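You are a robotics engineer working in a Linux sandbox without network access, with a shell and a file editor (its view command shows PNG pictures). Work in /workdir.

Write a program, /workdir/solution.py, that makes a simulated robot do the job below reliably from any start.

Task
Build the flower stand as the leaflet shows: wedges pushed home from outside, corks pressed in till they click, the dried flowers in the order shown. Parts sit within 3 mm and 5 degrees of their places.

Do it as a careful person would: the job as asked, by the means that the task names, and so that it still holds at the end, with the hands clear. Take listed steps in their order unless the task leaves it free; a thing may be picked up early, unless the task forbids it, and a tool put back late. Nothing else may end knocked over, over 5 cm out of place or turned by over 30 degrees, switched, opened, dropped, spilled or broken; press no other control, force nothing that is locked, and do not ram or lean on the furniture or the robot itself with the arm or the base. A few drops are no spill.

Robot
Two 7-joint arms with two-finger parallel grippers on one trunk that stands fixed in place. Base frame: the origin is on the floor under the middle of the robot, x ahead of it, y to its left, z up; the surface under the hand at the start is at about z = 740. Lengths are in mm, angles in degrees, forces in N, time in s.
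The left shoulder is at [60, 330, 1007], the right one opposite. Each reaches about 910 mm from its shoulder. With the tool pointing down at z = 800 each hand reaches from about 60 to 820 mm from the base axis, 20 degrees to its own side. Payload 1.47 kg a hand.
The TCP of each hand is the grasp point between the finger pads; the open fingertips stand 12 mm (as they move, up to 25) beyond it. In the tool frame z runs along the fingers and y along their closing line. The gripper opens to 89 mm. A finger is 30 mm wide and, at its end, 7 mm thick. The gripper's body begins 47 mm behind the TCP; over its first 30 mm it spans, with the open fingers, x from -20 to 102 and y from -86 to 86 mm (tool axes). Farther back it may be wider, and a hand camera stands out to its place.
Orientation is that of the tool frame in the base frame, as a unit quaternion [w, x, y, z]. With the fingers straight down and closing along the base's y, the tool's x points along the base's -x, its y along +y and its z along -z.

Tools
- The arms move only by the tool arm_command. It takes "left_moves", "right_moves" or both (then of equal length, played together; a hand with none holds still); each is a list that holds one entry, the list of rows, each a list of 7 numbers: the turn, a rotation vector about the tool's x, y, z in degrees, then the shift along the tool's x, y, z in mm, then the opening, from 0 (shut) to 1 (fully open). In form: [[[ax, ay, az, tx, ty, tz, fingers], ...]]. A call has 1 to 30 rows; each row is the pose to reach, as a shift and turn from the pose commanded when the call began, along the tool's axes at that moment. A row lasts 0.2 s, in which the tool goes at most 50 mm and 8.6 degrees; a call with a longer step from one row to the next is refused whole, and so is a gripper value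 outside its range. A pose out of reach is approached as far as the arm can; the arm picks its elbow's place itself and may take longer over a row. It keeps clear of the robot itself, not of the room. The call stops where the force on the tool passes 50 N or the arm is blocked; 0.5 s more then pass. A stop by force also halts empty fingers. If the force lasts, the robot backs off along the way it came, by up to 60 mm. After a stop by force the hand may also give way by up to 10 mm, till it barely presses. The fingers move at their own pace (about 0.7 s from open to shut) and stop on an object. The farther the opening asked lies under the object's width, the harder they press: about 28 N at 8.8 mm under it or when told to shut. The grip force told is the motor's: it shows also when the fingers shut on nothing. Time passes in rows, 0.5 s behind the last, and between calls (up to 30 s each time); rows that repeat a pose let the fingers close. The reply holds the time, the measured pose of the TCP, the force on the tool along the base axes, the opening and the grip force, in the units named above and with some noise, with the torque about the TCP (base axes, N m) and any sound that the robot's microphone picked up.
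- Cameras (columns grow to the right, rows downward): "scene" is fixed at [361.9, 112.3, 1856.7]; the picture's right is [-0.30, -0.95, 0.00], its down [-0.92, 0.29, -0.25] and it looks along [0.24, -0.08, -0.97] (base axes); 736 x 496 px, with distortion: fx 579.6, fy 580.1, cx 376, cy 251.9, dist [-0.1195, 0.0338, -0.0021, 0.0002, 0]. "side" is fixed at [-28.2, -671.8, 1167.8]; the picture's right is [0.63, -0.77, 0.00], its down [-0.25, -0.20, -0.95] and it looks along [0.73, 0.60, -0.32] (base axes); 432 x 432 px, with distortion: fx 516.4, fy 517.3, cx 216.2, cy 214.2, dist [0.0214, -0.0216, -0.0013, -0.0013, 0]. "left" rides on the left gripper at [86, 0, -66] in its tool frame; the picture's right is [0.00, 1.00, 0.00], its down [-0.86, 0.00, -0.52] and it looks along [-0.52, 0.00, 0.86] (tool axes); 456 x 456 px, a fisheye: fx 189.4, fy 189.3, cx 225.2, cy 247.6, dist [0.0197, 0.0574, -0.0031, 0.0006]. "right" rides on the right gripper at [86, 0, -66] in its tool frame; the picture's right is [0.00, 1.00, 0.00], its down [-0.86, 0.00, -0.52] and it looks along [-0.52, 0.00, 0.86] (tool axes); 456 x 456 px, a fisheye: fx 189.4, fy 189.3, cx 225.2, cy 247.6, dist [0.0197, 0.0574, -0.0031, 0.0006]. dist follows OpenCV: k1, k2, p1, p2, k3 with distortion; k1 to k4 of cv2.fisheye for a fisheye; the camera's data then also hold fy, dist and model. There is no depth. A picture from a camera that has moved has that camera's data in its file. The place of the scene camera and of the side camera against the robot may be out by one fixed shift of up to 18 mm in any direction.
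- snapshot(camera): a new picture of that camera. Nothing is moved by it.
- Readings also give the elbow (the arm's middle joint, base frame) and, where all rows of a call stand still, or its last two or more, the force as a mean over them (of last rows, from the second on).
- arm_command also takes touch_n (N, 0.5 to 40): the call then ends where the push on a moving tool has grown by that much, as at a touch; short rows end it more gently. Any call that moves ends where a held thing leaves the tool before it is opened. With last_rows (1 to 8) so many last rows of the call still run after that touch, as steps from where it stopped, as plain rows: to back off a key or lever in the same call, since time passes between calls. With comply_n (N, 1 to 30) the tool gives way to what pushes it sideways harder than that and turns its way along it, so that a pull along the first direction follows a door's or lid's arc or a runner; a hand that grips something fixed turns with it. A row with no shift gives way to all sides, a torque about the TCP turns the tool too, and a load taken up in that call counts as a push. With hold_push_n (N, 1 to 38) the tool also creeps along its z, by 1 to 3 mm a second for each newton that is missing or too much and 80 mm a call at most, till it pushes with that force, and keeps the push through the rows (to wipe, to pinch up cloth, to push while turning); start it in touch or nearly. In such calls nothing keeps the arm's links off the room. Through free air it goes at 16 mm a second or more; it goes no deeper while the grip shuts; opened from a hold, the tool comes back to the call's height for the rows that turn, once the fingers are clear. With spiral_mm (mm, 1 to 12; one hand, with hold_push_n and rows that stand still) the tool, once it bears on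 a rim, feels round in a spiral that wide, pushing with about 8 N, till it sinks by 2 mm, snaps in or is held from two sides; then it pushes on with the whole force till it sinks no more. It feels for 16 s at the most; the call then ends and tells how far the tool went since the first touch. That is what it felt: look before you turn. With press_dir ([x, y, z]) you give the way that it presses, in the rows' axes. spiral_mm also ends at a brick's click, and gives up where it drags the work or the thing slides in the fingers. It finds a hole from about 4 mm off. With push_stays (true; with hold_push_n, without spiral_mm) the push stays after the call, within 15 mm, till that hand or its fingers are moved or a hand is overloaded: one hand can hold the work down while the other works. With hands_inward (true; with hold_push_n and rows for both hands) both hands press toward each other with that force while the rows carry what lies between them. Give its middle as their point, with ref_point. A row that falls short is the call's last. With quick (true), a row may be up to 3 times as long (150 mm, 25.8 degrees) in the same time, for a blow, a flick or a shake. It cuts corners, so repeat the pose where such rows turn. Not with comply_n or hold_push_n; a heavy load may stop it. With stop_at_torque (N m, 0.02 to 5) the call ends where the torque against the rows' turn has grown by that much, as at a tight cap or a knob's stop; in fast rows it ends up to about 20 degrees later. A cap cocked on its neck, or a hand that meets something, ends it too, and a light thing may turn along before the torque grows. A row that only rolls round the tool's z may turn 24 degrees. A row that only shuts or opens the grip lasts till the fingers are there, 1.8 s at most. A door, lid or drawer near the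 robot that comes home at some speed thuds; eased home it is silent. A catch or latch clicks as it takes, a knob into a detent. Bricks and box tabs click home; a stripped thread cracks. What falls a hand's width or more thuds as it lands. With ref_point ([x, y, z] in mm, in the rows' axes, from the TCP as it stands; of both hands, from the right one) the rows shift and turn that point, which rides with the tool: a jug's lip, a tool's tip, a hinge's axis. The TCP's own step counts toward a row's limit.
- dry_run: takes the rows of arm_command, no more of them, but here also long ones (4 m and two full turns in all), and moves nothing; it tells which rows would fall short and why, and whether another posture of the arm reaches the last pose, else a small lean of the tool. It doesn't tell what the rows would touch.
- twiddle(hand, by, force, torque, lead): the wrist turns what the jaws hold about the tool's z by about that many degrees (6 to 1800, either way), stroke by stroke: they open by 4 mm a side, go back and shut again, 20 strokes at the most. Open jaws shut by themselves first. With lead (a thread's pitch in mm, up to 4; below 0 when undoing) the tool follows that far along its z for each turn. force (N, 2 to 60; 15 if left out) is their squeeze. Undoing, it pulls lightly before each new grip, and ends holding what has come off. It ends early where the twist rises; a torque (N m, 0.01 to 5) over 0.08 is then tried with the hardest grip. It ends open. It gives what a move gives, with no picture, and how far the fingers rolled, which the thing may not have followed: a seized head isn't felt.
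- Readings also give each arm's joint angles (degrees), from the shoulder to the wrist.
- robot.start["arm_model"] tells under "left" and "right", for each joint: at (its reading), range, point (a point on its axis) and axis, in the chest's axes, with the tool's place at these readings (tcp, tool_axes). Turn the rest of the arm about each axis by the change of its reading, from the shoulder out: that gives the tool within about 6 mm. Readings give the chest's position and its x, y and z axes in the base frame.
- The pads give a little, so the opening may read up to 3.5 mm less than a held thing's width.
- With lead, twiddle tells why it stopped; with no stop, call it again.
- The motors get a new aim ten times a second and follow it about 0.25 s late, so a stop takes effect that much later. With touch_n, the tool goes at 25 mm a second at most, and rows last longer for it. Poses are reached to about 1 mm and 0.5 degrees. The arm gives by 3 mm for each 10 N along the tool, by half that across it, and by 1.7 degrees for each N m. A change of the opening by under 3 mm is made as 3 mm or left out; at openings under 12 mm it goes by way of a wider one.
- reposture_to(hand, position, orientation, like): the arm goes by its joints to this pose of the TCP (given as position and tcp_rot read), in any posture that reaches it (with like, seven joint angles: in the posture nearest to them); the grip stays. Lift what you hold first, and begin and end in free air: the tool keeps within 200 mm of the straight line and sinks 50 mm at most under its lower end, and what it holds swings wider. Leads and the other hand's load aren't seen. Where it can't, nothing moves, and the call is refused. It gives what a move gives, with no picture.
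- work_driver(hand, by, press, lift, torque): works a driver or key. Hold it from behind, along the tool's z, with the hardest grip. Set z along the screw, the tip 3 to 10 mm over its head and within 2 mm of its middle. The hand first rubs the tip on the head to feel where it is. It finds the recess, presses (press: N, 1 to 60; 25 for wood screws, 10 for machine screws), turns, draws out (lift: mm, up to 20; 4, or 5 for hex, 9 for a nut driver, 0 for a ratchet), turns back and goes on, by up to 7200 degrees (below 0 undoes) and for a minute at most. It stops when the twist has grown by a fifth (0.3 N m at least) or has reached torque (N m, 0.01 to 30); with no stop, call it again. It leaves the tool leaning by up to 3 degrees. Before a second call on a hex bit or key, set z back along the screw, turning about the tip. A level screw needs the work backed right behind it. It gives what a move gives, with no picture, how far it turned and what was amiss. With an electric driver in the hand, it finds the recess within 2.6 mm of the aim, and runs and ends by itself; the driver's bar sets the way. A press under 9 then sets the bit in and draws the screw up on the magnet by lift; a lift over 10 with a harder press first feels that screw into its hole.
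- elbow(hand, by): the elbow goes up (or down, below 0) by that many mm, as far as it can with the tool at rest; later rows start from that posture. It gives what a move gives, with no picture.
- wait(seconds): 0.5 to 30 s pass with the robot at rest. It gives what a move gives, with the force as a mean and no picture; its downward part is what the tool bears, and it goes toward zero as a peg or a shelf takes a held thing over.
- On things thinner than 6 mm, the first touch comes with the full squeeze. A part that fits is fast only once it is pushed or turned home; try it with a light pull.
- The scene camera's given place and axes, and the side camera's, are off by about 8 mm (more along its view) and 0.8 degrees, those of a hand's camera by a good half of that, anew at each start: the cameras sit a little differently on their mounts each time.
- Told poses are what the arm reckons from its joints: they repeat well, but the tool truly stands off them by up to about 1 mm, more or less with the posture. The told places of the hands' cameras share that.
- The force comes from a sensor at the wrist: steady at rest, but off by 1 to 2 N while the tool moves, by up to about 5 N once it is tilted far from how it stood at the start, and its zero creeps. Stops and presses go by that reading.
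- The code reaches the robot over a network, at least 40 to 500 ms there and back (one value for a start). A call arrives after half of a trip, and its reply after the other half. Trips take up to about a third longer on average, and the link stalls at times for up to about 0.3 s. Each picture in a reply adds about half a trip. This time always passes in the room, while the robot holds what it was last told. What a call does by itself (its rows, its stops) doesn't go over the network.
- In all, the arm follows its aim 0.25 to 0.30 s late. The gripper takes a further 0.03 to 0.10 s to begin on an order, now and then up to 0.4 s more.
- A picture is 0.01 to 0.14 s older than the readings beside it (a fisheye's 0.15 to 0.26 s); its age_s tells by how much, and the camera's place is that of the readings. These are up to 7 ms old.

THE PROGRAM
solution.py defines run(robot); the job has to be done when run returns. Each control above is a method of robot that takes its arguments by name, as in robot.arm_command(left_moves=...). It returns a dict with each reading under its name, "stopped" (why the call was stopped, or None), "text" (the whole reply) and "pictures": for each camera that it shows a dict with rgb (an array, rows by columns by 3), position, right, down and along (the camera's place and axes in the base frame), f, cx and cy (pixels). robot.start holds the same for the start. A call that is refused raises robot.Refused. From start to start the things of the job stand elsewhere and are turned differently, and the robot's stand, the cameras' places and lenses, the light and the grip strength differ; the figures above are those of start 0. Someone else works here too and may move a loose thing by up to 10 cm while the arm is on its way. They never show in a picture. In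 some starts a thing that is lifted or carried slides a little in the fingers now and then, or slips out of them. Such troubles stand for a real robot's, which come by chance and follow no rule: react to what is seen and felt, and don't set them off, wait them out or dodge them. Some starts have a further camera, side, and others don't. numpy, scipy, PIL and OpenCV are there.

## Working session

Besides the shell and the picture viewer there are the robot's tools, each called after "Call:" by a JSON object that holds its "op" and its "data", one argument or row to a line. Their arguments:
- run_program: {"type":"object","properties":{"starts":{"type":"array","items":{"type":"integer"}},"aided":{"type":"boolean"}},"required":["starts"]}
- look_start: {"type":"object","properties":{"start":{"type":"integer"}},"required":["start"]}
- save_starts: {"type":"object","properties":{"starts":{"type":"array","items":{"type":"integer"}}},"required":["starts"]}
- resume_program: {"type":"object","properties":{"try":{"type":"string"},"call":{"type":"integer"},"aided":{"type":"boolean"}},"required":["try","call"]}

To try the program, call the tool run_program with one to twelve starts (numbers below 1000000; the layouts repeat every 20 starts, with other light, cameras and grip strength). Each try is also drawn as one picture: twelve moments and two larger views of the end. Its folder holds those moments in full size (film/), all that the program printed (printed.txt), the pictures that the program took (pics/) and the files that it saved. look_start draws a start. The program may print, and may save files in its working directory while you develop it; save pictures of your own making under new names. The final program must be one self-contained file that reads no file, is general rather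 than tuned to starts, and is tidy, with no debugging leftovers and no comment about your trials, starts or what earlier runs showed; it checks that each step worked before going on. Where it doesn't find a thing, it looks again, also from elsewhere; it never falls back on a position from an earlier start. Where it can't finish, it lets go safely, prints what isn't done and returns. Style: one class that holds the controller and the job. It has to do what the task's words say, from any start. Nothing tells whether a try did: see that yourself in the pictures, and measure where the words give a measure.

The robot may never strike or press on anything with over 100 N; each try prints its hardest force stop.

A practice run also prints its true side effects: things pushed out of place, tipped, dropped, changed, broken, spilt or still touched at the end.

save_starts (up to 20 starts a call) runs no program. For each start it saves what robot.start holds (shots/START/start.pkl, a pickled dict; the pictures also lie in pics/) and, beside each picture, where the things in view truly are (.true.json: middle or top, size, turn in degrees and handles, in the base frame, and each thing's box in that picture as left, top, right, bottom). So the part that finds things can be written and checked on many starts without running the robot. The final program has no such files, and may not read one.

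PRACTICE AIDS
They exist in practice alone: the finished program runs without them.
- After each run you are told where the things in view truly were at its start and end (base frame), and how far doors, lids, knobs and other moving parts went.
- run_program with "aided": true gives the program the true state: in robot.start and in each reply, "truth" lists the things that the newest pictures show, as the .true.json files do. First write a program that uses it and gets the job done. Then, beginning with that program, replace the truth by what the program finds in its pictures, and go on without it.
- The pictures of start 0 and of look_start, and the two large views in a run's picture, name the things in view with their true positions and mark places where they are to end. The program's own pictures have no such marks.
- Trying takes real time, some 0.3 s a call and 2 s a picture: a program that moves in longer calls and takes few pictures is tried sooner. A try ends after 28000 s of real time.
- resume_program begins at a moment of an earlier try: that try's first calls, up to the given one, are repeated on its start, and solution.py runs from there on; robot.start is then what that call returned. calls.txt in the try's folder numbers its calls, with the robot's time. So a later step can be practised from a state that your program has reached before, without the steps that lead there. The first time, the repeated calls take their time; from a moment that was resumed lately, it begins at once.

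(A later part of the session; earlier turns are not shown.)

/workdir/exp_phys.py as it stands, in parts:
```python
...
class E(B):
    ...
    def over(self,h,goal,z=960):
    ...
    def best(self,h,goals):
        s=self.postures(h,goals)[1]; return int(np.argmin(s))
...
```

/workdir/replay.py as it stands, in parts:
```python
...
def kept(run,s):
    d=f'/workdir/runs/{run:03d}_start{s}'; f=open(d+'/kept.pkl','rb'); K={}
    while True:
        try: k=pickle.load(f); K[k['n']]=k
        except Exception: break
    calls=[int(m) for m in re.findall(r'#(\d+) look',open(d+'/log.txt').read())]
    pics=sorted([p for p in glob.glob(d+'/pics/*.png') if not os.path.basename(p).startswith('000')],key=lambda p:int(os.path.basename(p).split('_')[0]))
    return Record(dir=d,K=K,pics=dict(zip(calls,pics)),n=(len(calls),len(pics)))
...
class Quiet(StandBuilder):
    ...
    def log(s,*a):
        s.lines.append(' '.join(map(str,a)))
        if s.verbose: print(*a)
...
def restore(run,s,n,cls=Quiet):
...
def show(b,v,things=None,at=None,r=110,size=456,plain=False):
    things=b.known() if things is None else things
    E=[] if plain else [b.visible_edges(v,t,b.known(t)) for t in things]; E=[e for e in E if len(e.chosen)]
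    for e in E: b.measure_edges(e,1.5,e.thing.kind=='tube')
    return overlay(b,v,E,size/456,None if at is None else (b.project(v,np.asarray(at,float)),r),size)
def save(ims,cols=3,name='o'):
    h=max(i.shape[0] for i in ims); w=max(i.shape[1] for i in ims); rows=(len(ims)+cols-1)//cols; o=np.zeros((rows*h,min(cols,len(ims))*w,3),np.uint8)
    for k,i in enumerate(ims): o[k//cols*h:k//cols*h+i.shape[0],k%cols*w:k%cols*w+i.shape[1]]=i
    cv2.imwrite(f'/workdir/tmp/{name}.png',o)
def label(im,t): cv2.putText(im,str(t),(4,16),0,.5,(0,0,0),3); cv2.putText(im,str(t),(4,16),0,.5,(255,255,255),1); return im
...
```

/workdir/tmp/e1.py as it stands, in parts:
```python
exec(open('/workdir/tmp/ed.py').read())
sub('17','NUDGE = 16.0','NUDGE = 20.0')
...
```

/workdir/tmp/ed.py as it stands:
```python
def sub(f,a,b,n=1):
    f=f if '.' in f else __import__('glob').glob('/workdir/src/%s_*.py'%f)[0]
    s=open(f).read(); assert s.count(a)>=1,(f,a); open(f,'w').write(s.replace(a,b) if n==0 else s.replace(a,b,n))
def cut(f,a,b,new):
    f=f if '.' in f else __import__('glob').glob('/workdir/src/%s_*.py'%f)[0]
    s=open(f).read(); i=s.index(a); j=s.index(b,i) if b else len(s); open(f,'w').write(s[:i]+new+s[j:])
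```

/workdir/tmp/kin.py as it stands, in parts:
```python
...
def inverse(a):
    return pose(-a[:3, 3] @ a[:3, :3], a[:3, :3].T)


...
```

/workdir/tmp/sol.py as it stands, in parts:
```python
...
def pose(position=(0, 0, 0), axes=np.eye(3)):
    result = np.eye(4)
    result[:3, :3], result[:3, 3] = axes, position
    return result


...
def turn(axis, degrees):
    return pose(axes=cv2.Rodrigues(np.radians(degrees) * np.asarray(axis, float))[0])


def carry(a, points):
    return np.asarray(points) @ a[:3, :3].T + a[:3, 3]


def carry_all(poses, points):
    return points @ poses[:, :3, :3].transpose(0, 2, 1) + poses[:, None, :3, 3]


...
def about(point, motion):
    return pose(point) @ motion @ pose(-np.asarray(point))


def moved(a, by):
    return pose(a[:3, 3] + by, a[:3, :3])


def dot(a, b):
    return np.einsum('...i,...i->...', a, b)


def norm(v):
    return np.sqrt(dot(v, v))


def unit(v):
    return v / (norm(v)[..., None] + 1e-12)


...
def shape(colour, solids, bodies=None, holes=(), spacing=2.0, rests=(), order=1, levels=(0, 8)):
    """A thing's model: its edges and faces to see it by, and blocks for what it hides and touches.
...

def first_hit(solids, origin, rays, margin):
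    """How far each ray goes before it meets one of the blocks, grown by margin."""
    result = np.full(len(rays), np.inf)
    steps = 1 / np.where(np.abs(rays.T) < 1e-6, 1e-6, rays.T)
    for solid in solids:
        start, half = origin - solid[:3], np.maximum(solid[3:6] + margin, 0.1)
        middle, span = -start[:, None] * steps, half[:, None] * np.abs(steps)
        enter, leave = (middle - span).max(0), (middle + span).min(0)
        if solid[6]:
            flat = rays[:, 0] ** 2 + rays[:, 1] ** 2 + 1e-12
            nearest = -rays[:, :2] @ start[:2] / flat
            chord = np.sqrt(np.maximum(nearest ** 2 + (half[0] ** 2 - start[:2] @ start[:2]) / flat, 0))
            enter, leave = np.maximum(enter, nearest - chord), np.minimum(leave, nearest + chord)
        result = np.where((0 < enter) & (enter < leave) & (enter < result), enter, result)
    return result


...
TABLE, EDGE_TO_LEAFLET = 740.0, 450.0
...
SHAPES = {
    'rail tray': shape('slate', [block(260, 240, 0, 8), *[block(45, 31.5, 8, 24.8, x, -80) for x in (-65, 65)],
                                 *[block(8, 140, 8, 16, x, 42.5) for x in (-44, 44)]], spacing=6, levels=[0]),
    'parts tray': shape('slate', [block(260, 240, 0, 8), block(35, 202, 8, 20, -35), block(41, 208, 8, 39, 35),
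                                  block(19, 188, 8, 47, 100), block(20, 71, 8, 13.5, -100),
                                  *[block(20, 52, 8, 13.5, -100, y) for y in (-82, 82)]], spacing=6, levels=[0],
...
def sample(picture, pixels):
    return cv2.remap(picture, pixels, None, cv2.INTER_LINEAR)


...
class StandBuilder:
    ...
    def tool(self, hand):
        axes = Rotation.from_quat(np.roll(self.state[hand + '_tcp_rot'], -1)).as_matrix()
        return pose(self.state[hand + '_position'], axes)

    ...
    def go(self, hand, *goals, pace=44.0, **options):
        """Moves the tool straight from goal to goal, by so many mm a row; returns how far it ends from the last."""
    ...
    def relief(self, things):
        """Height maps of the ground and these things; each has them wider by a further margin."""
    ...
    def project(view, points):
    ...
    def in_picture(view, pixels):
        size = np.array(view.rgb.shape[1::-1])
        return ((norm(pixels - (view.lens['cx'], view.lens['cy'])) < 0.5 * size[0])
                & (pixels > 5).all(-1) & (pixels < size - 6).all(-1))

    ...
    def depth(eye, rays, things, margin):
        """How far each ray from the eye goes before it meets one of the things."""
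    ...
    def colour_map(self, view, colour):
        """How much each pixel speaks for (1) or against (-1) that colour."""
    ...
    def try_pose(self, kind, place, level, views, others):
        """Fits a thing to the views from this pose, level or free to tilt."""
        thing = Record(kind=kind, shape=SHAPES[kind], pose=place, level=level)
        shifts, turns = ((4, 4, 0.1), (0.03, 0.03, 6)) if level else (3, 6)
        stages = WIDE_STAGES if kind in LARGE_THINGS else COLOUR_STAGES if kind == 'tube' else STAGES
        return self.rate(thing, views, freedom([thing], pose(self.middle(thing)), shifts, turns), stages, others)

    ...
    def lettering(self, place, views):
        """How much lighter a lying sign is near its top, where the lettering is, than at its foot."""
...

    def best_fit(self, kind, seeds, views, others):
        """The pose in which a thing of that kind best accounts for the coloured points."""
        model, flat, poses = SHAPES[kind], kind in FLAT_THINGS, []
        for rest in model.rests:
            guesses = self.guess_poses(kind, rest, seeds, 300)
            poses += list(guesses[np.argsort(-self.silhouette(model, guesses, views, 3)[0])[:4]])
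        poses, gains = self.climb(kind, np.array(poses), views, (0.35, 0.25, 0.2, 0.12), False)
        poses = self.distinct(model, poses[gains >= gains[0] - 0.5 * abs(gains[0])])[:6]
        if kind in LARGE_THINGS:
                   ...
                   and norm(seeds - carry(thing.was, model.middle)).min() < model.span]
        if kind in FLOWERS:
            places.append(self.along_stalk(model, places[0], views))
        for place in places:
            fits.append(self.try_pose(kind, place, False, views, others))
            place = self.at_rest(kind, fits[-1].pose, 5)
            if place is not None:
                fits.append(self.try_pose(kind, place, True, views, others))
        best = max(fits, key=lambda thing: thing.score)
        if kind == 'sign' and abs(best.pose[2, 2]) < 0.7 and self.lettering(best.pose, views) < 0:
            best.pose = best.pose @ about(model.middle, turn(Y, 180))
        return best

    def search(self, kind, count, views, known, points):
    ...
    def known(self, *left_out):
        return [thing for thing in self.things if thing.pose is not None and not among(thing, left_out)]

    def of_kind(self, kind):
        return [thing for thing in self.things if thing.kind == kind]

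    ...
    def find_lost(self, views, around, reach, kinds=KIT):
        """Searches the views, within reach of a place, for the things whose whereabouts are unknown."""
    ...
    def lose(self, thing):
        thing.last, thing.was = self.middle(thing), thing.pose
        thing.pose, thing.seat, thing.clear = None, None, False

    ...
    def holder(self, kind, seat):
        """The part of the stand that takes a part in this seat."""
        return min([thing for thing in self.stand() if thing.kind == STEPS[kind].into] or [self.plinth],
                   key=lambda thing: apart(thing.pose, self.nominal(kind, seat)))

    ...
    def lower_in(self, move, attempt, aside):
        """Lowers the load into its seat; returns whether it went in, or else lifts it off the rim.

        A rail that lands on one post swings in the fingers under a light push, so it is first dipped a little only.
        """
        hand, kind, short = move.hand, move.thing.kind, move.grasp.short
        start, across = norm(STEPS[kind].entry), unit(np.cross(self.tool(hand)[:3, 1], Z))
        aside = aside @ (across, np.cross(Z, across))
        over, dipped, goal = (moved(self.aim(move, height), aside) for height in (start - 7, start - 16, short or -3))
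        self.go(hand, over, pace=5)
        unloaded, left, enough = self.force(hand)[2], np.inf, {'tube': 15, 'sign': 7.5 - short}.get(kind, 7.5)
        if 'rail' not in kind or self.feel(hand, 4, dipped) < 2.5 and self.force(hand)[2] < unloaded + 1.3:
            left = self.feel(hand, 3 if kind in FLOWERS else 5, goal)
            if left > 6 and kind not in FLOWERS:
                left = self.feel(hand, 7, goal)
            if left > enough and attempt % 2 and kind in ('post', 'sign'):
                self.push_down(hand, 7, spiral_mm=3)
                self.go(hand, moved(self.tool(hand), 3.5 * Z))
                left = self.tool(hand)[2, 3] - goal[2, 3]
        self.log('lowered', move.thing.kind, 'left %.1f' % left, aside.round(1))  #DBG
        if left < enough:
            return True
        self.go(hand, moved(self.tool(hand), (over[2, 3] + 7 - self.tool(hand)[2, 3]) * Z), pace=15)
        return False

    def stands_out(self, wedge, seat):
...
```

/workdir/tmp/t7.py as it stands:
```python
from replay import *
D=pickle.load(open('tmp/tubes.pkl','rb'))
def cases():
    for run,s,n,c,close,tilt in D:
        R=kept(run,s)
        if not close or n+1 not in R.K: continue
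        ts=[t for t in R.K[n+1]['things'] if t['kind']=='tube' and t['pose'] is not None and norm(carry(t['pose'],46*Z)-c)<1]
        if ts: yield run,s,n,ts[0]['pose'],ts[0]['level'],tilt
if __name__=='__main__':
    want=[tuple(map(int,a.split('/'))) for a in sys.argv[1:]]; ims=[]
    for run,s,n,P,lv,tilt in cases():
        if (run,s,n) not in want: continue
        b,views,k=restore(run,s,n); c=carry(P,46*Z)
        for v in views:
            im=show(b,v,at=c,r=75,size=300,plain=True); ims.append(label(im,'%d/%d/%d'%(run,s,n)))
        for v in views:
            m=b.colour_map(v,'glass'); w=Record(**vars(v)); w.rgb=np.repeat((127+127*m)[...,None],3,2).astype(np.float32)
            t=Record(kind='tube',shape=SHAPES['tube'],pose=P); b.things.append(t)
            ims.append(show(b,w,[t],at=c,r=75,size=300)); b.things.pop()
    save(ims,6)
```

View /workdir/tmp/o.png

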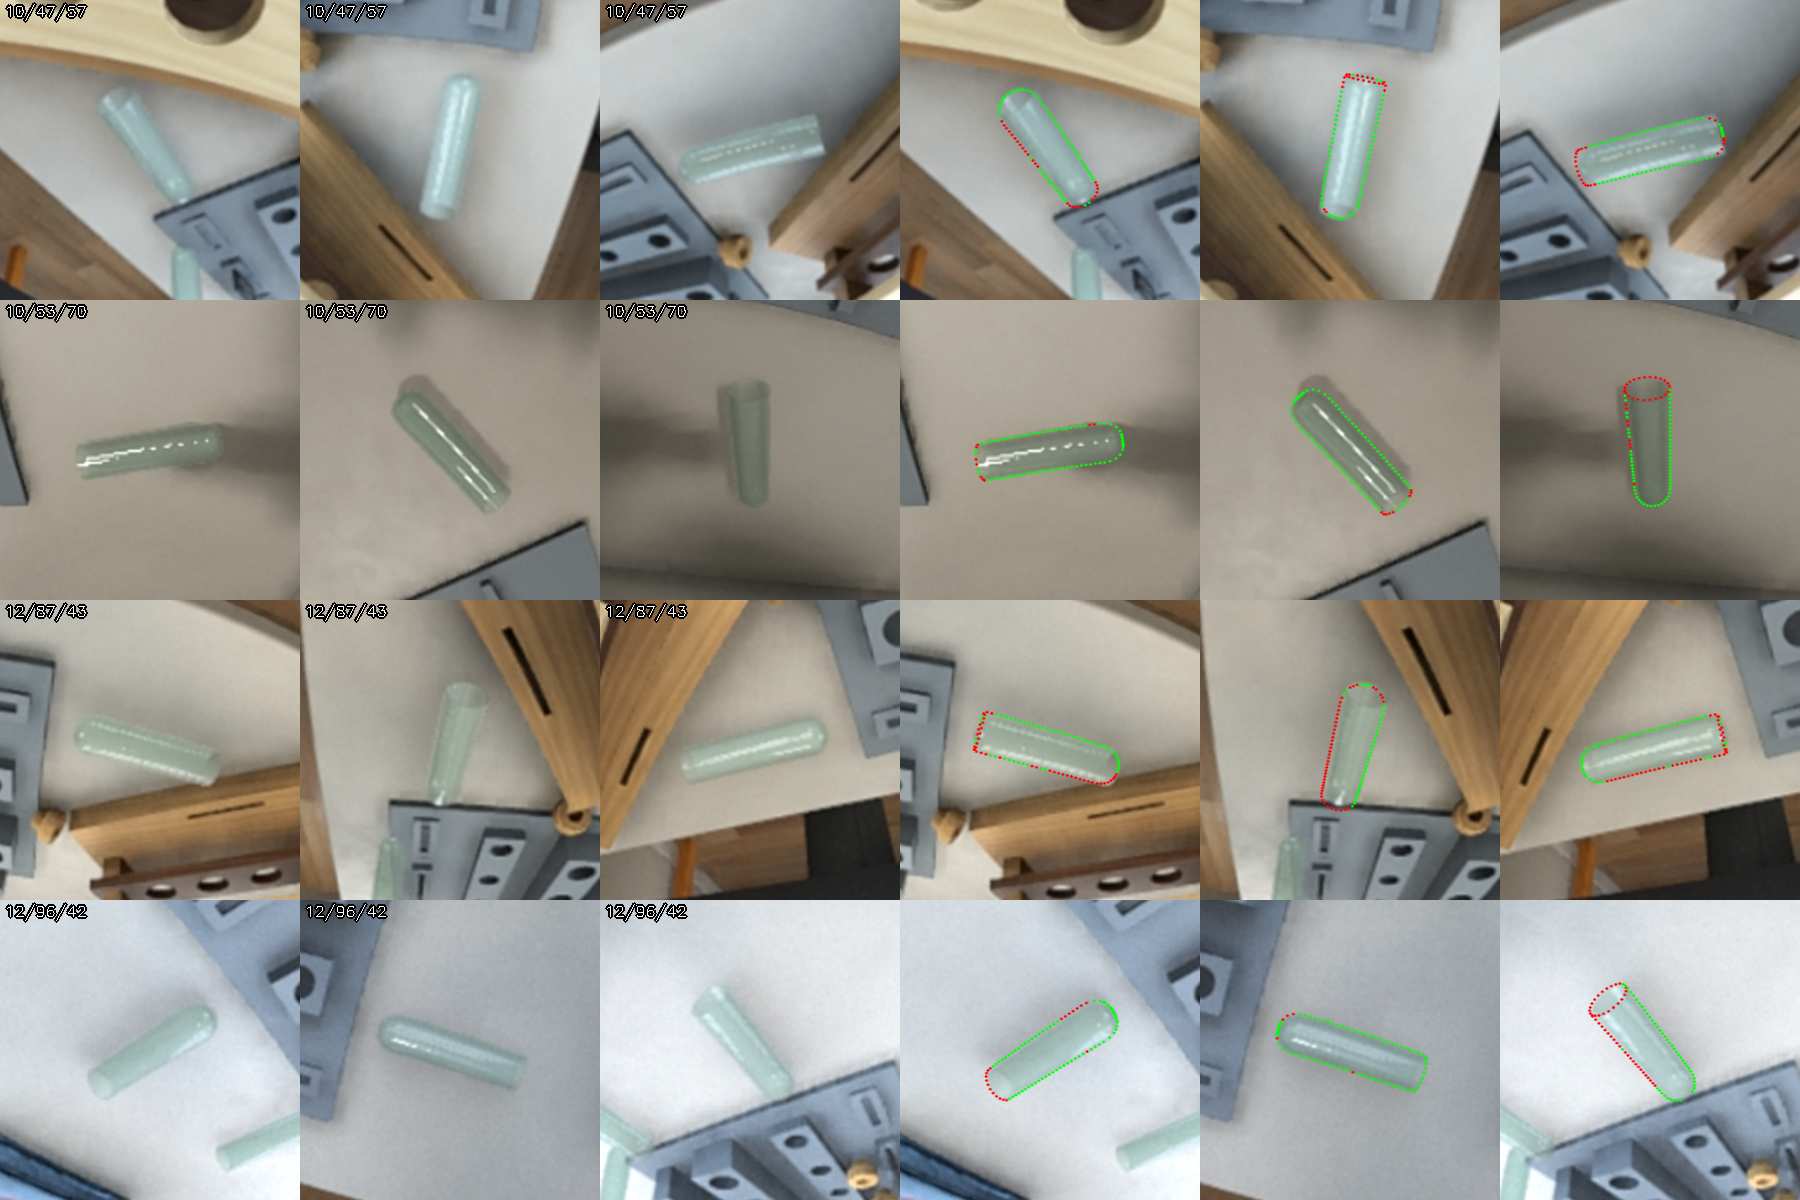

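```bash
cd /workdir && cat > tmp/t8.py <<'EOF'
from replay import *
sys.path.insert(0,'tmp'); from t7 import cases
def walls(eye,rays):
    """eye (n,1,3), rays (n,m,3) in tube frame"""
    flat=dot(rays[...,:2],rays[...,:2])+1e-9
    nearest=-dot(rays[...,:2],eye[...,:2])/flat
    at=eye+nearest[...,None]*rays
    off=norm(at[...,:2]); chord=np.sqrt(np.maximum(12.5**2-off**2,0)/flat)*np.abs(rays[...,2])
    off=np.where(at[...,2]>12,off,norm(np.cross(eye-12*Z,rays)))
    return np.clip(13-off,0,1)*(np.clip(92.5-at[...,2]-chord,0,1)+np.clip(92.5-at[...,2]+chord,0,1))
def score(b,P,views,mode):
    out=[]
    for v in views:
        eye=v.pose[:3,3]; c=carry(P,46*Z); ray=unit(c-eye); across=unit(np.cross(ray,P[:3,2])); along=np.cross(across,ray)
        g=np.stack(np.meshgrid(np.arange(-64,65,1.3),np.arange(-19,20,1.3)),-1).reshape(-1,2)
        pts=c+g@np.array([along,across]); px=b.project(v,pts); rays=unit(pts-eye)
        b.colour_map(v,'glass'); T=sample(v.tints,px[None])[0]
        d=b.depth(eye,rays,[*b.known(),v.gripper],1.5)
        ok=b.in_picture(v,px)&((d==np.inf) if mode==0 else d>norm(pts-eye))
        if mode==2: ok&=T[:,0]<0.15
        t=T[:,1]-0.15*T[:,0] if mode<3 else T[:,1]
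        if ok.sum()<200: out.append(0); continue
        t=np.clip(t,-.05,.15)[ok]; rays=rays[ok]; r=[]
        for flip in (0,180):
            Q=np.array([P@about(46*Z,turn(X,flip)) for a in range(-5,6) for s in (-1.5,-.75,0,.75,1.5)])
            Q[:,:3,3]+=np.array([a*P[:3,2]+s*across for a in range(-5,6) for s in (-1.5,-.75,0,.75,1.5)])
            I=inverse(Q); L=walls(carry_all(I,eye[None]),rays@Q[:,:3,:3])
            L-=L.mean(1,keepdims=True); r.append((unit(L)@unit(t-t.mean())).max())
        out.append(np.log((1-r[1]**2)/(1-r[0]**2)))
    return np.array(out)
for run,s,n,P,lv,tilt in cases():
    b,views,k=restore(run,s,n)
    print(run,s,n,'t%d'%tilt,*[ '%s %5.2f |'%((o:=score(b,P,views,m)).round(2),o.sum()) for m in (0,1,2)])
EOF
./py tmp/t8.py
```

```text
10 41 43 t90 [0.64 0.24 0.43]  1.31 | [0.32 0.23 0.43]  0.99 | [0.32 0.23 0.43]  0.99 |
10 45 44 t90 [0.44 0.25 0.2 ]  0.90 | [0.2  0.25 0.2 ]  0.66 | [0.2  0.25 0.2 ]  0.66 |
10 45 45 t90 [0.45 0.28 0.39]  1.12 | [0.45 0.27 0.36]  1.08 | [0.45 0.27 0.36]  1.08 |
10 45 56 t0 [0.33 0.01 0.37]  0.71 | [0.09 0.01 0.12]  0.21 | [ 0.09 -0.03  0.28]  0.33 |
10 47 57 t91 [-0.48 -0.22 -0.19] -0.89 | [-0.12 -0.19 -0.14] -0.45 | [-0.12 -0.22 -0.15] -0.50 |
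10 47 68 t179 [1.13 0.08 0.37]  1.59 | [ 1.13 -0.06  0.37]  1.44 | [ 1.13 -0.06  0.37]  1.44 |
10 47 70 t90 [0.38 0.19 0.12]  0.69 | [0.34 0.19 0.11]  0.65 | [0.34 0.2  0.12]  0.66 |
10 49 49 t90 [0.37 0.16 0.2 ]  0.73 | [0.36 0.12 0.06]  0.54 | [0.37 0.12 0.06]  0.55 |
10 49 50 t90 [0.14 0.16 0.23]  0.52 | [0.1  0.11 0.17]  0.38 | [0.1  0.11 0.23]  0.44 |
10 49 62 t0 [ 0.32 -0.04  0.48]  0.76 | [ 0.17 -0.04  0.13]  0.25 | [ 0.17 -0.07  0.33]  0.43 |
10 52 3 t72 [0.31 0.51 0.19]  1.01 | [ 0.05  0.11 -0.01]  0.15 | [0.18 0.11 0.18]  0.47 |
10 52 11 t90 [0.15 0.65 0.22]  1.02 | [0.15 0.65 0.22]  1.02 | [0.15 0.65 0.22]  1.02 |
10 53 55 t90 [0.49 0.14 0.17]  0.80 | [0.09 0.14 0.17]  0.40 | [0.09 0.14 0.17]  0.40 |
10 53 56 t90 [0.2  0.3  0.42]  0.91 | [0.15 0.21 0.42]  0.77 | [0.15 0.21 0.42]  0.77 |
10 53 57 t90 [0.14 0.09 0.66]  0.89 | [-0.    0.01  0.51]  0.52 | [0.02 0.01 0.65]  0.69 |
10 53 65 t0 [ 0.4  -0.05  0.55]  0.90 | [ 0.31 -0.03  0.1 ]  0.38 | [ 0.32 -0.05  0.07]  0.34 |
10 53 70 t90 [0.28 0.2  0.62]  1.09 | [0.28 0.2  0.62]  1.09 | [0.28 0.2  0.62]  1.09 |
10 55 22 t0 [-0.18 -0.1   0.13] -0.15 | [-0.18 -0.08  0.13] -0.14 | [-0.18 -0.1   0.13] -0.15 |
10 71 32 t90 [0.16 0.21 0.32]  0.69 | [0.07 0.12 0.32]  0.51 | [0.07 0.12 0.32]  0.51 |
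11 61 38 t90 [0.23 0.16 0.37]  0.76 | [0.21 0.16 0.37]  0.74 | [0.21 0.16 0.37]  0.74 |
11 72 3 t72 [0.17 0.14 0.51]  0.83 | [0.05 0.02 0.18]  0.25 | [0.11 0.14 0.18]  0.44 |
11 72 8 t0 [ 0.31 -0.05  0.45]  0.71 | [ 0.31 -0.05  0.28]  0.55 | [ 0.36 -0.06  0.3 ]  0.60 |
11 72 54 t90 [0.12 0.35 0.37]  0.84 | [0.12 0.27 0.37]  0.76 | [0.12 0.27 0.37]  0.76 |
11 72 65 t90 [0.38 0.12 0.12]  0.62 | [0.38 0.12 0.12]  0.62 | [0.38 0.12 0.12]  0.62 |
11 73 45 t90 [0.33 0.13 0.54]  1.00 | [0.06 0.13 0.54]  0.73 | [0.06 0.13 0.54]  0.73 |
11 73 46 t90 [0.16 0.07 0.  ]  0.24 | [ 0.16 -0.01  0.01]  0.17 | [ 0.16 -0.01  0.01]  0.17 |
11 73 47 t90 [0.11 0.17 0.36]  0.63 | [0.11 0.15 0.11]  0.37 | [0.11 0.15 0.11]  0.37 |
11 73 58 t0 [0.32 0.05 0.19]  0.56 | [ 0.21  0.05 -0.01]  0.24 | [0.21 0.06 0.06]  0.33 |
11 75 50 t90 [0.2  0.23 0.3 ]  0.72 | [0.15 0.21 0.3 ]  0.66 | [0.15 0.19 0.3 ]  0.64 |
11 76 37 t90 [0.17 0.1  0.15]  0.42 | [0.04 0.08 0.08]  0.21 | [0.04 0.08 0.08]  0.21 |
11 76 38 t90 [0.21 0.44 0.41]  1.05 | [0.21 0.21 0.12]  0.54 | [0.21 0.21 0.12]  0.54 |
11 77 49 t90 [0.21 0.18 0.37]  0.75 | [0.1  0.13 0.37]  0.60 | [0.1  0.13 0.37]  0.60 |
11 78 35 t90 [0.43 0.24 0.37]  1.04 | [0.43 0.21 0.1 ]  0.75 | [0.43 0.21 0.1 ]  0.75 |
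11 79 47 t0 [ 0.03  0.   -0.23] -0.21 | [0.02 0.16 0.06]  0.24 | [0.02 0.2  0.06]  0.29 |
11 79 55 t0 [0.  0.  0.4]  0.40 | [ 0.08 -0.15  0.  ] -0.07 | [ 0.08 -0.18  0.  ] -0.10 |
11 79 57 t0 [0.14 0.   0.13]  0.27 | [-0.05 -0.16 -0.18] -0.39 | [-0.05 -0.18 -0.19] -0.42 |
12 85 44 t90 [0.28 0.58 0.19]  1.05 | [0.2  0.18 0.19]  0.57 | [0.2  0.18 0.19]  0.57 |
12 85 45 t90 [0.18 0.24 0.55]  0.96 | [0.18 0.24 0.33]  0.75 | [0.18 0.24 0.33]  0.75 |
12 85 57 t0 [ 0.17 -0.02  0.34]  0.49 | [ 0.07 -0.02  0.08]  0.14 | [ 0.08 -0.12  0.27]  0.23 |
12 87 43 t90 [-0.17 -0.54 -0.27] -0.98 | [-0.09 -0.19 -0.27] -0.55 | [-0.12 -0.19 -0.27] -0.58 |
12 87 54 t1 [ 0.25 -0.47 -0.1 ] -0.32 | [ 0.09 -0.47  0.  ] -0.38 | [ 0.29 -1.05  0.  ] -0.76 |
12 89 44 t90 [0.13 0.21 0.39]  0.74 | [-0.04  0.1   0.39]  0.45 | [-0.04  0.1   0.39]  0.45 |
12 89 45 t90 [0.26 0.22 0.02]  0.49 | [0.26 0.07 0.02]  0.35 | [0.26 0.07 0.02]  0.35 |
12 89 58 t90 [0.22 0.05 0.1 ]  0.37 | [0.22 0.05 0.1 ]  0.37 | [0.22 0.19 0.24]  0.65 |
12 89 60 t90 [0.3  0.21 0.13]  0.64 | [0.29 0.21 0.13]  0.62 | [0.3  0.21 0.13]  0.64 |
12 89 62 t90 [0.24 0.08 0.06]  0.38 | [0.24 0.08 0.06]  0.38 | [0.26 0.2  0.12]  0.58 |
12 89 64 t90 [0.06 0.09 0.04]  0.20 | [0.06 0.09 0.04]  0.20 | [0.19 0.27 0.12]  0.58 |
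12 91 38 t90 [0.16 0.18 0.57]  0.91 | [0.11 0.14 0.57]  0.82 | [0.11 0.14 0.57]  0.82 |
12 92 3 t69 [0.17 0.35 0.27]  0.79 | [-0.01  0.07  0.02]  0.08 | [0.16 0.07 0.16]  0.39 |
12 92 8 t0 [0.21 0.17 0.51]  0.89 | [0.12 0.12 0.41]  0.66 | [0.12 0.19 0.52]  0.83 |
12 92 48 t90 [0.2  0.31 0.37]  0.88 | [0.2  0.3  0.37]  0.87 | [0.2  0.3  0.37]  0.87 |
12 92 59 t90 [0.25 0.13 0.08]  0.46 | [0.25 0.13 0.08]  0.46 | [0.25 0.13 0.08]  0.46 |
12 96 41 t90 [0.16 0.22 0.52]  0.89 | [0.05 0.11 0.52]  0.68 | [0.05 0.11 0.52]  0.68 |
12 96 42 t90 [0.24 0.31 0.4 ]  0.94 | [0.24 0.3  0.14]  0.68 | [0.24 0.3  0.14]  0.68 |
12 140 33 t90 [0.38 0.2  0.29]  0.88 | [0.38 0.15 0.08]  0.61 | [0.38 0.15 0.08]  0.61 |
12 140 34 t90 [0.41 0.29 0.41]  1.11 | [0.41 0.29 0.41]  1.11 | [0.41 0.29 0.42]  1.11 |
12 140 47 t90 [0.33 0.17 0.29]  0.78 | [0.33 0.17 0.23]  0.73 | [0.33 0.17 0.23]  0.73 |
```

```bash
cd /workdir && grep -h "lowered cork" runs/01[012]_*/log.txt | awk '{printf "%d\n", $5+0.5}' | sort -n | uniq -c; grep -h "lowered tube" runs/01[012]_*/log.txt | awk '{printf "%d\n", $5+0.5}' | sort -n | uniq -c;  grep  "lowered cork" runs/01[012]_*/log.txt | awk '$5<2.6'; ./py tmp/t7.py 10/55/22 12/87/54
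```

```text
      1 0
      3 3
     40 4
     62 5
     17 6
      1 7
      3 10
      6 11
      2 12
      2 13
      2 14
      8 0
     17 1
     12 2
     82 3
      7 4
      1 5
      1 14
      1 31
      2 60
      1 66
      1 70
```

View /workdir/tmp/o.png

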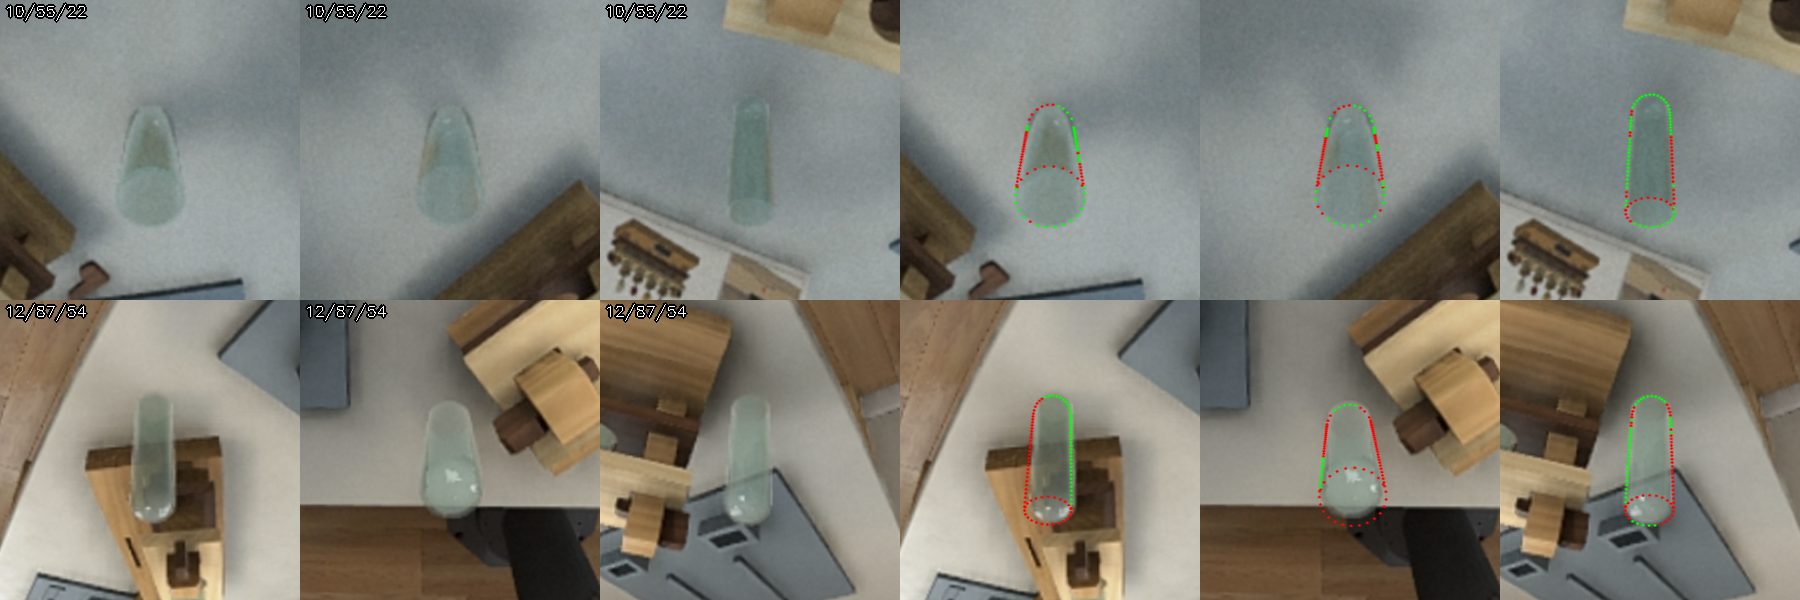

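```bash
cd /workdir && cat > tmp/e2.py <<'EOF'
exec(open('/workdir/tmp/ed.py').read())
sub('10','''def first_hit(''','''def tube_walls(eyes, rays):
    """How many walls of a test tube each ray passes; eyes and rays are in the tube's frame."""
    flat = dot(rays[..., :2], rays[..., :2]) + 1e-9
    nearest = eyes - (dot(rays[..., :2], eyes[..., :2]) / flat)[..., None] * rays
    off_axis, under_mouth = norm(nearest[..., :2]), 92.5 - nearest[..., 2]
    rise = np.sqrt(np.maximum(12.5 ** 2 - off_axis ** 2, 0) / flat) * rays[..., 2]
    off_axis = np.where(nearest[..., 2] > 12, off_axis, norm(np.cross(eyes - 12 * Z, rays)))
    return np.clip(13 - off_axis, 0, 1) * (np.clip(under_mouth - rise, 0, 1) + np.clip(under_mouth + rise, 0, 1))


def first_hit(''')
sub('45','''    def best_fit(''','''    def tint_mismatch(self, place, views, others):
        """How badly a tube at about this pose accounts for the green in the views, which grows with each glass wall."""
        middle, mismatch = carry(place, SHAPES['tube'].middle), 0
        grid = np.mgrid[-65:66:1.3, -19.5:20:1.3].reshape(2, -1).T
        for view in views:
            eye = view.pose[:3, 3]
            across = unit(np.cross(middle - eye, place[:3, 2]))
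            points = middle + grid @ (unit(np.cross(across, middle - eye)), across)
            rays, pixels = unit(points - eye), self.project(view, points)
            bare = self.in_picture(view, pixels) & (self.depth(eye, rays, [*others, view.gripper], 1.5) == np.inf)
            if bare.sum() > 200:
                green = np.clip(sample(view.tints, pixels[None])[0, bare] @ (-0.15, 1, 0), -0.05, 0.15)
                poses = np.array([moved(place, along * place[:3, 2] + aside * across)
                                  for along in range(-5, 6) for aside in np.linspace(-1.5, 1.5, 5)])
                walls = tube_walls(carry_all(inverse(poses), eye[None]), rays[bare] @ poses[:, :3, :3])
                match = (unit(walls - walls.mean(1, keepdims=True)) @ unit(green - green.mean())).max()
                mismatch += np.log(1 - match ** 2)
        return mismatch

    def right_way_round(self, thing, views, others):
        """A lying sign or a loose tube as it was found, or turned end over end if the views speak for that."""
        place, upright = thing.pose @ about(thing.shape.middle, turn(Y, 180)), thing.pose[2, 2] > 0.9
        if thing.kind == 'sign' and abs(place[2, 2]) < 0.7 and self.lettering(thing.pose, views) < 0:
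            thing.pose = place
        if thing.kind == 'tube' and not (upright and thing.pose[2, 3] > TABLE + 4):
            if self.tint_mismatch(place, views, others) + 0.25 * upright < self.tint_mismatch(thing.pose, views, others):
                self.log('tube turned over')  #DBG
                return self.try_pose('tube', place, thing.level, views, others)
        return thing

    def best_fit(''')
sub('45','''        best = max(fits, key=lambda thing: thing.score)
        if kind == 'sign' and abs(best.pose[2, 2]) < 0.7 and self.lettering(best.pose, views) < 0:
            best.pose = best.pose @ about(model.middle, turn(Y, 180))
        return best
''','''        return self.right_way_round(max(fits, key=lambda thing: thing.score), views, others)
''')
sub('60','''        if left < enough:
            return True
        self.go(hand, moved(self.tool(hand), (over[2, 3] + 7 - self.tool(hand)[2, 3]) * Z), pace=15)
        return False
''','''        no_tube = kind == 'cork' and left < 1.2
        if left < enough and not no_tube:
            return True
        self.go(hand, moved(self.tool(hand), (over[2, 3] + 7 - self.tool(hand)[2, 3]) * Z), pace=15)
        if no_tube:
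            self.lose(self.holder(kind, move.seat))
            raise RuntimeError('there is no tube under the cork')
        return False
''')
EOF
python3 tmp/e2.py; cat tmp/v.py; W=200 ./lg.py 12 96 1150 1400 q | head -70
```

```text
"""v.py run start keep [r] : shows the views of a kept moment with the model"""
from replay import *
run,s=int(sys.argv[1]),int(sys.argv[2]); ims=[]
for a in sys.argv[3:]:
    if a=='plain': continue
    b,views,k=restore(run,s,int(a))
    for v in views: ims.append(label(show(b,v,plain='plain' in sys.argv),'%d k%s %s'%(s,a,k['tag'])))
save(ims[:9],3)
1162 k96 tray parts tray [0.68] [-0.3 -1.2 0.]
 search bunny tail 202 60 [578.2 -108.9 749.7] fill 0.53 edges 0.51 True
 inspect bunny tail (621.9 -67.8 746.2) y-138 t87L ERR[-0.1 -0.8 0.2 y0 t-0]
 way out bunny tail 10 [inf inf] []
 PLAN bunny tail left seat 0 cost inf grasp 0 [578. -109. 750.]
 SETBACK no way was found to move the bunny tail
1180 k97 tray parts tray [0.67] [0.2 -1.2 0.]
 search bunny tail 189 47 [579.1 -108.5 749.7] fill 0.35 edges 0.51 True
 inspect bunny tail (622.7 -67.3 746.2) y-131 t87L ERR[0.7 -0.3 0.2 y0 t-0]
 way out bunny tail 10 [inf inf] []
 PLAN bunny tail left seat 0 cost inf grasp 0 [579. -109. 750.]
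 SETBACK no way was found to move the bunny tail
1195 k98 tray parts tray [0.65] [-0.3 -1.6 0.]
 search bunny tail 162 56 [579.6 -108. 749.7] fill 0.63 edges 0.47 True
 inspect bunny tail (623.3 -66.9 746.2) y-136 t87L ERR[1.3 0.1 0.2 y0 t-0]
 way out bunny tail 10 [inf inf] []
 PLAN bunny tail left seat 0 cost inf grasp 0 [580. -108. 750.]
 SETBACK no way was found to move the bunny tail
 SETBACK debug time limit
1207 END cpu 128
```

```bash
cd /workdir && cat > tmp/t9.py <<'EOF'
from replay import *
b,views,k=restore(12,96,98)
ims=[label(show(b,v,plain=True),'k98') for v in views]
k2=kept(12,96).K[98]
f=b.of_kind('bunny tail')[0]
b.find_lost(views,k['place'] if 'place' in k else np.array([579.,-109,760]),140,['bunny tail']); print(b.middle(f))
H=b.relief(b.known())[0]
im=np.clip((H[380:820,500:1000]-730)*2,0,255).astype(np.uint8)[::-1,::-1]
ims.append(cv2.applyColorMap(im,cv2.COLORMAP_TURBO))
save(ims,4)
pickle.dump(f.pose,open('tmp/bunny.pkl','wb'))
EOF
./py tmp/t9.py; W=200 ./lg.py 12 96 960 1075 | cut -c1-200 | head -60
```

```text
[ 579.61 -108.05  749.75]
960 #435 l r9 [627.9 -199.1 870.4] l73 F [-0.6, 0.4, -1.7] w 16.1
#436Ll  k83 confirm billy button edges 0.67 fill 0.72 moved 0.4
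 confirm billy button (701.6 -186.3 819.2) y-170 t2 ERR[-0.4 -1.3 0.2 y0 t-0]
964 #437 l r13 t3 [684.3 -189.3 852.4] l73 w 16.1
965 #438 l r1 [684.3 -189.5 852.8] l73 w 2.9
967 #439 l r5 [683.9 -189.7 897.9] l73 w 2.4
970 #440 l r11 [684.3 -189. 1148.1] l73 w 2.4
972 #441 l repost [7.071e+02 -6.000e-01 9.880e+02] l25 w 2.4
974 #442 l repost [620. 47.2 963.2] l25 w 2.4
977 #443 l repost [555.4 93. 1132.9] l75 F [1.1, 3.6, -0.3] w 2.4
979 #444 l r7 [555.5 91.7 980.9] l75 F [0.9, 3.6, 0.3] w 2.4
#445Ll  k84 sight 0.51 0.47 moved 0.6 plin 0.49/10 pale 0.54/25 post 0.48/33 tube 0.11/1 cork 0.59/30 wedg 0.38/17 bill 0.16/32
 sight plinth (540.3 49.6 751.0) y-57 t0L ERR[0.3 -0.4 -0.0 y0 t0] | billy button (543.2 78.2 947.5) y48 t0 ERR[0.2 -0.8 -0.5 y0 t0]
981 #446 l r3 [555.5 91.9 974.9] l75 F [0.8, 3.6, 0.2] w 2.4
986 #447 l r18 t3 [554.9 90.7 888.5] l75 F [1.0, 3.6, 0.4] w 2.4
 lowered billy button left 1.1 [0. 0. 0.]
988 #448 l r7 [593.7 134.7 904.5] l75 F [1.0, 3.4, 0.1] w 28.1
#449Ll  k85 sight 0.51 0.50 moved 0.8 plin 0.50/45 pale 0.59/101 dark 0.39/40 post 0.46/50 post 0.50/58 lave 0.22/50 bill 0.18/42 tube 0.19/17 tube 0.13/11 tube 0.14/9 tube 0.06/1 cork 0.59/32 cork 0.
 sight plinth (540.3 50.3 751.3) y-57 t0L ERR[0.3 0.3 0.3 y-0 t0] | wedge (612.1 -28.5 840.7) y-58 t0 ERR[-0.9 1.5 0.7 y-1 t0]
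 check bill 0.18/0.23
 PLAN globe amaranth right seat 0 cost 8.1 grasp 3 [703. -353. 879.]
990 #450 r r1 [260.8 -460.2 1079.2] l0 w 16.1
992 #451 r repost [508.3 -403.8 1050.2] l24 w 16.1
994 #452 r repost [693.1 -429.6 869.] l74 w 16.1
#453Lr  k86 confirm globe amaranth edges 0.58 fill 0.80 moved 0.4
 confirm globe amaranth (701.3 -353.9 819.6) y-97 t2 ERR[-0.7 -0.9 -0.4 y0 t0]
998 #454 r r14 t3 [700.5 -372.1 853.] l74 w 16.1
999 #455 r r1 [700.5 -372. 852.9] l74 w 2.9
1000 #456 r r5 [700.2 -371.8 898.1] l74 w 2.9
1006 #457 l r22 [486.8 341.6 1068.1] l33 F [0.2, 1.9, 1.6] w 28.1
1011 #458 l r22 [260.3 460.7 1081.2] l0 w 28.1
1016 #459 r r21 [562.4 22.7 982.2] l75 w 2.4
#460Lr  k87 sight 0.53 0.52 moved 2.6 plin 0.48/8 pale 0.67/88 dark 0.58/32 post 0.33/34 lave 0.49/43 bill 0.25/51 tube 0.38/13 tube 0.39/29 tube 0.38/24 tube 0.41/16 cork 0.42/32 cork 0.51/62 cork 0.
 sight plinth (538.2 49.0 751.0) y-57 t0L ERR[-1.8 -1.0 0.0 y-0 t0] | globe amaranth (565.8 40.7 948.6) y-102 t0 ERR[-1.2 -1.3 -1.4 y0 t0]
1018 #461 r r3 [562.5 21.1 975.9] l75 w 2.4
1022 #462 r r18 t3 [562.1 21.9 889.9] l76 w 2.4
 lowered globe amaranth left 0.2 [0. 0. 0.]
1024 #463 r r7 [549.8 -34.3 905.] l76 w 25.9
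#464Lr  k88 sight 0.61 0.60 moved 1.8 plin 0.75/138 pale 0.69/94 dark 0.58/161 post 0.54/68 post 0.60/94 lave 0.51/50 bill 0.43/56 glob 0.57/57 tube 0.41/57 tube 0.43/59 tube 0.43/59 tube 0.60/43 cork
 sight plinth (538.4 50.7 751.2) y-57 t0L ERR[-1.6 0.7 0.2 y-0 t0] | wedge (611.6 -29.8 840.3) y-57 t0 ERR[-1.4 0.2 0.3 y-0 t0]
 check glob 0.57/0.62
 PLAN bunny tail right seat 0 cost 7.1 grasp 2 [703. -241. 886.]
1031 #465 r r25 [662.1 -158.8 995.2] l81 w 16.1
1036 #466 r r24 [693. -318.5 870.9] l74 w 16.1
#467Lr  k89 confirm bunny tail edges 0.58 fill 0.42 moved 0.6
 confirm bunny tail (701.8 -242.3 825.4) y-97 t2 ERR[-0.2 -1.3 -0.6 y0 t0]
1040 #468 r r14 t3 [700. -260.9 853.3] l74 w 16.1
1041 #469 r r1 [699.9 -261. 853.2] l74 w 2.9
1043 #470 r r5 [700.4 -261.4 898.3] l74 w 2.4
1046 #471 r r17 [598.1 -25.2 1010.3] l75 w 0.0 stopped in row 12 (right hand): the held thing left the tool; the commanded pose is now the measured one thud
1048 SETBACK the bunny tail slipped out of the fingers
1049 #472 r r1 [598.1 -25.2 1010.3] l75 w 0.0
1051 #473 r repost [492.4 -250.4 1025.] l34 w 0.0
1053 #474 r repost [260.1 -460.3 1079.8] l0 w 0.0
1059 #475 l r23 [604. -2.4 952.6] l25 w 88.3
#476Ll 1064 #477 l r19 [583. 0. 951.] l0 w 88.3
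#478Ll 1065 #479 l r1 [583. 0. 950.9] l0 w 88.3
1067 #480 l repost [600.4 -12.8 953.6] l25 w 88.3
#481Ll  k90 laid out bunny tail fill 0.36 edges 0.13
 search bunny tail 228 41 [577.6 -108.7 749.7] fill 0.35 edges 0.53 True
```

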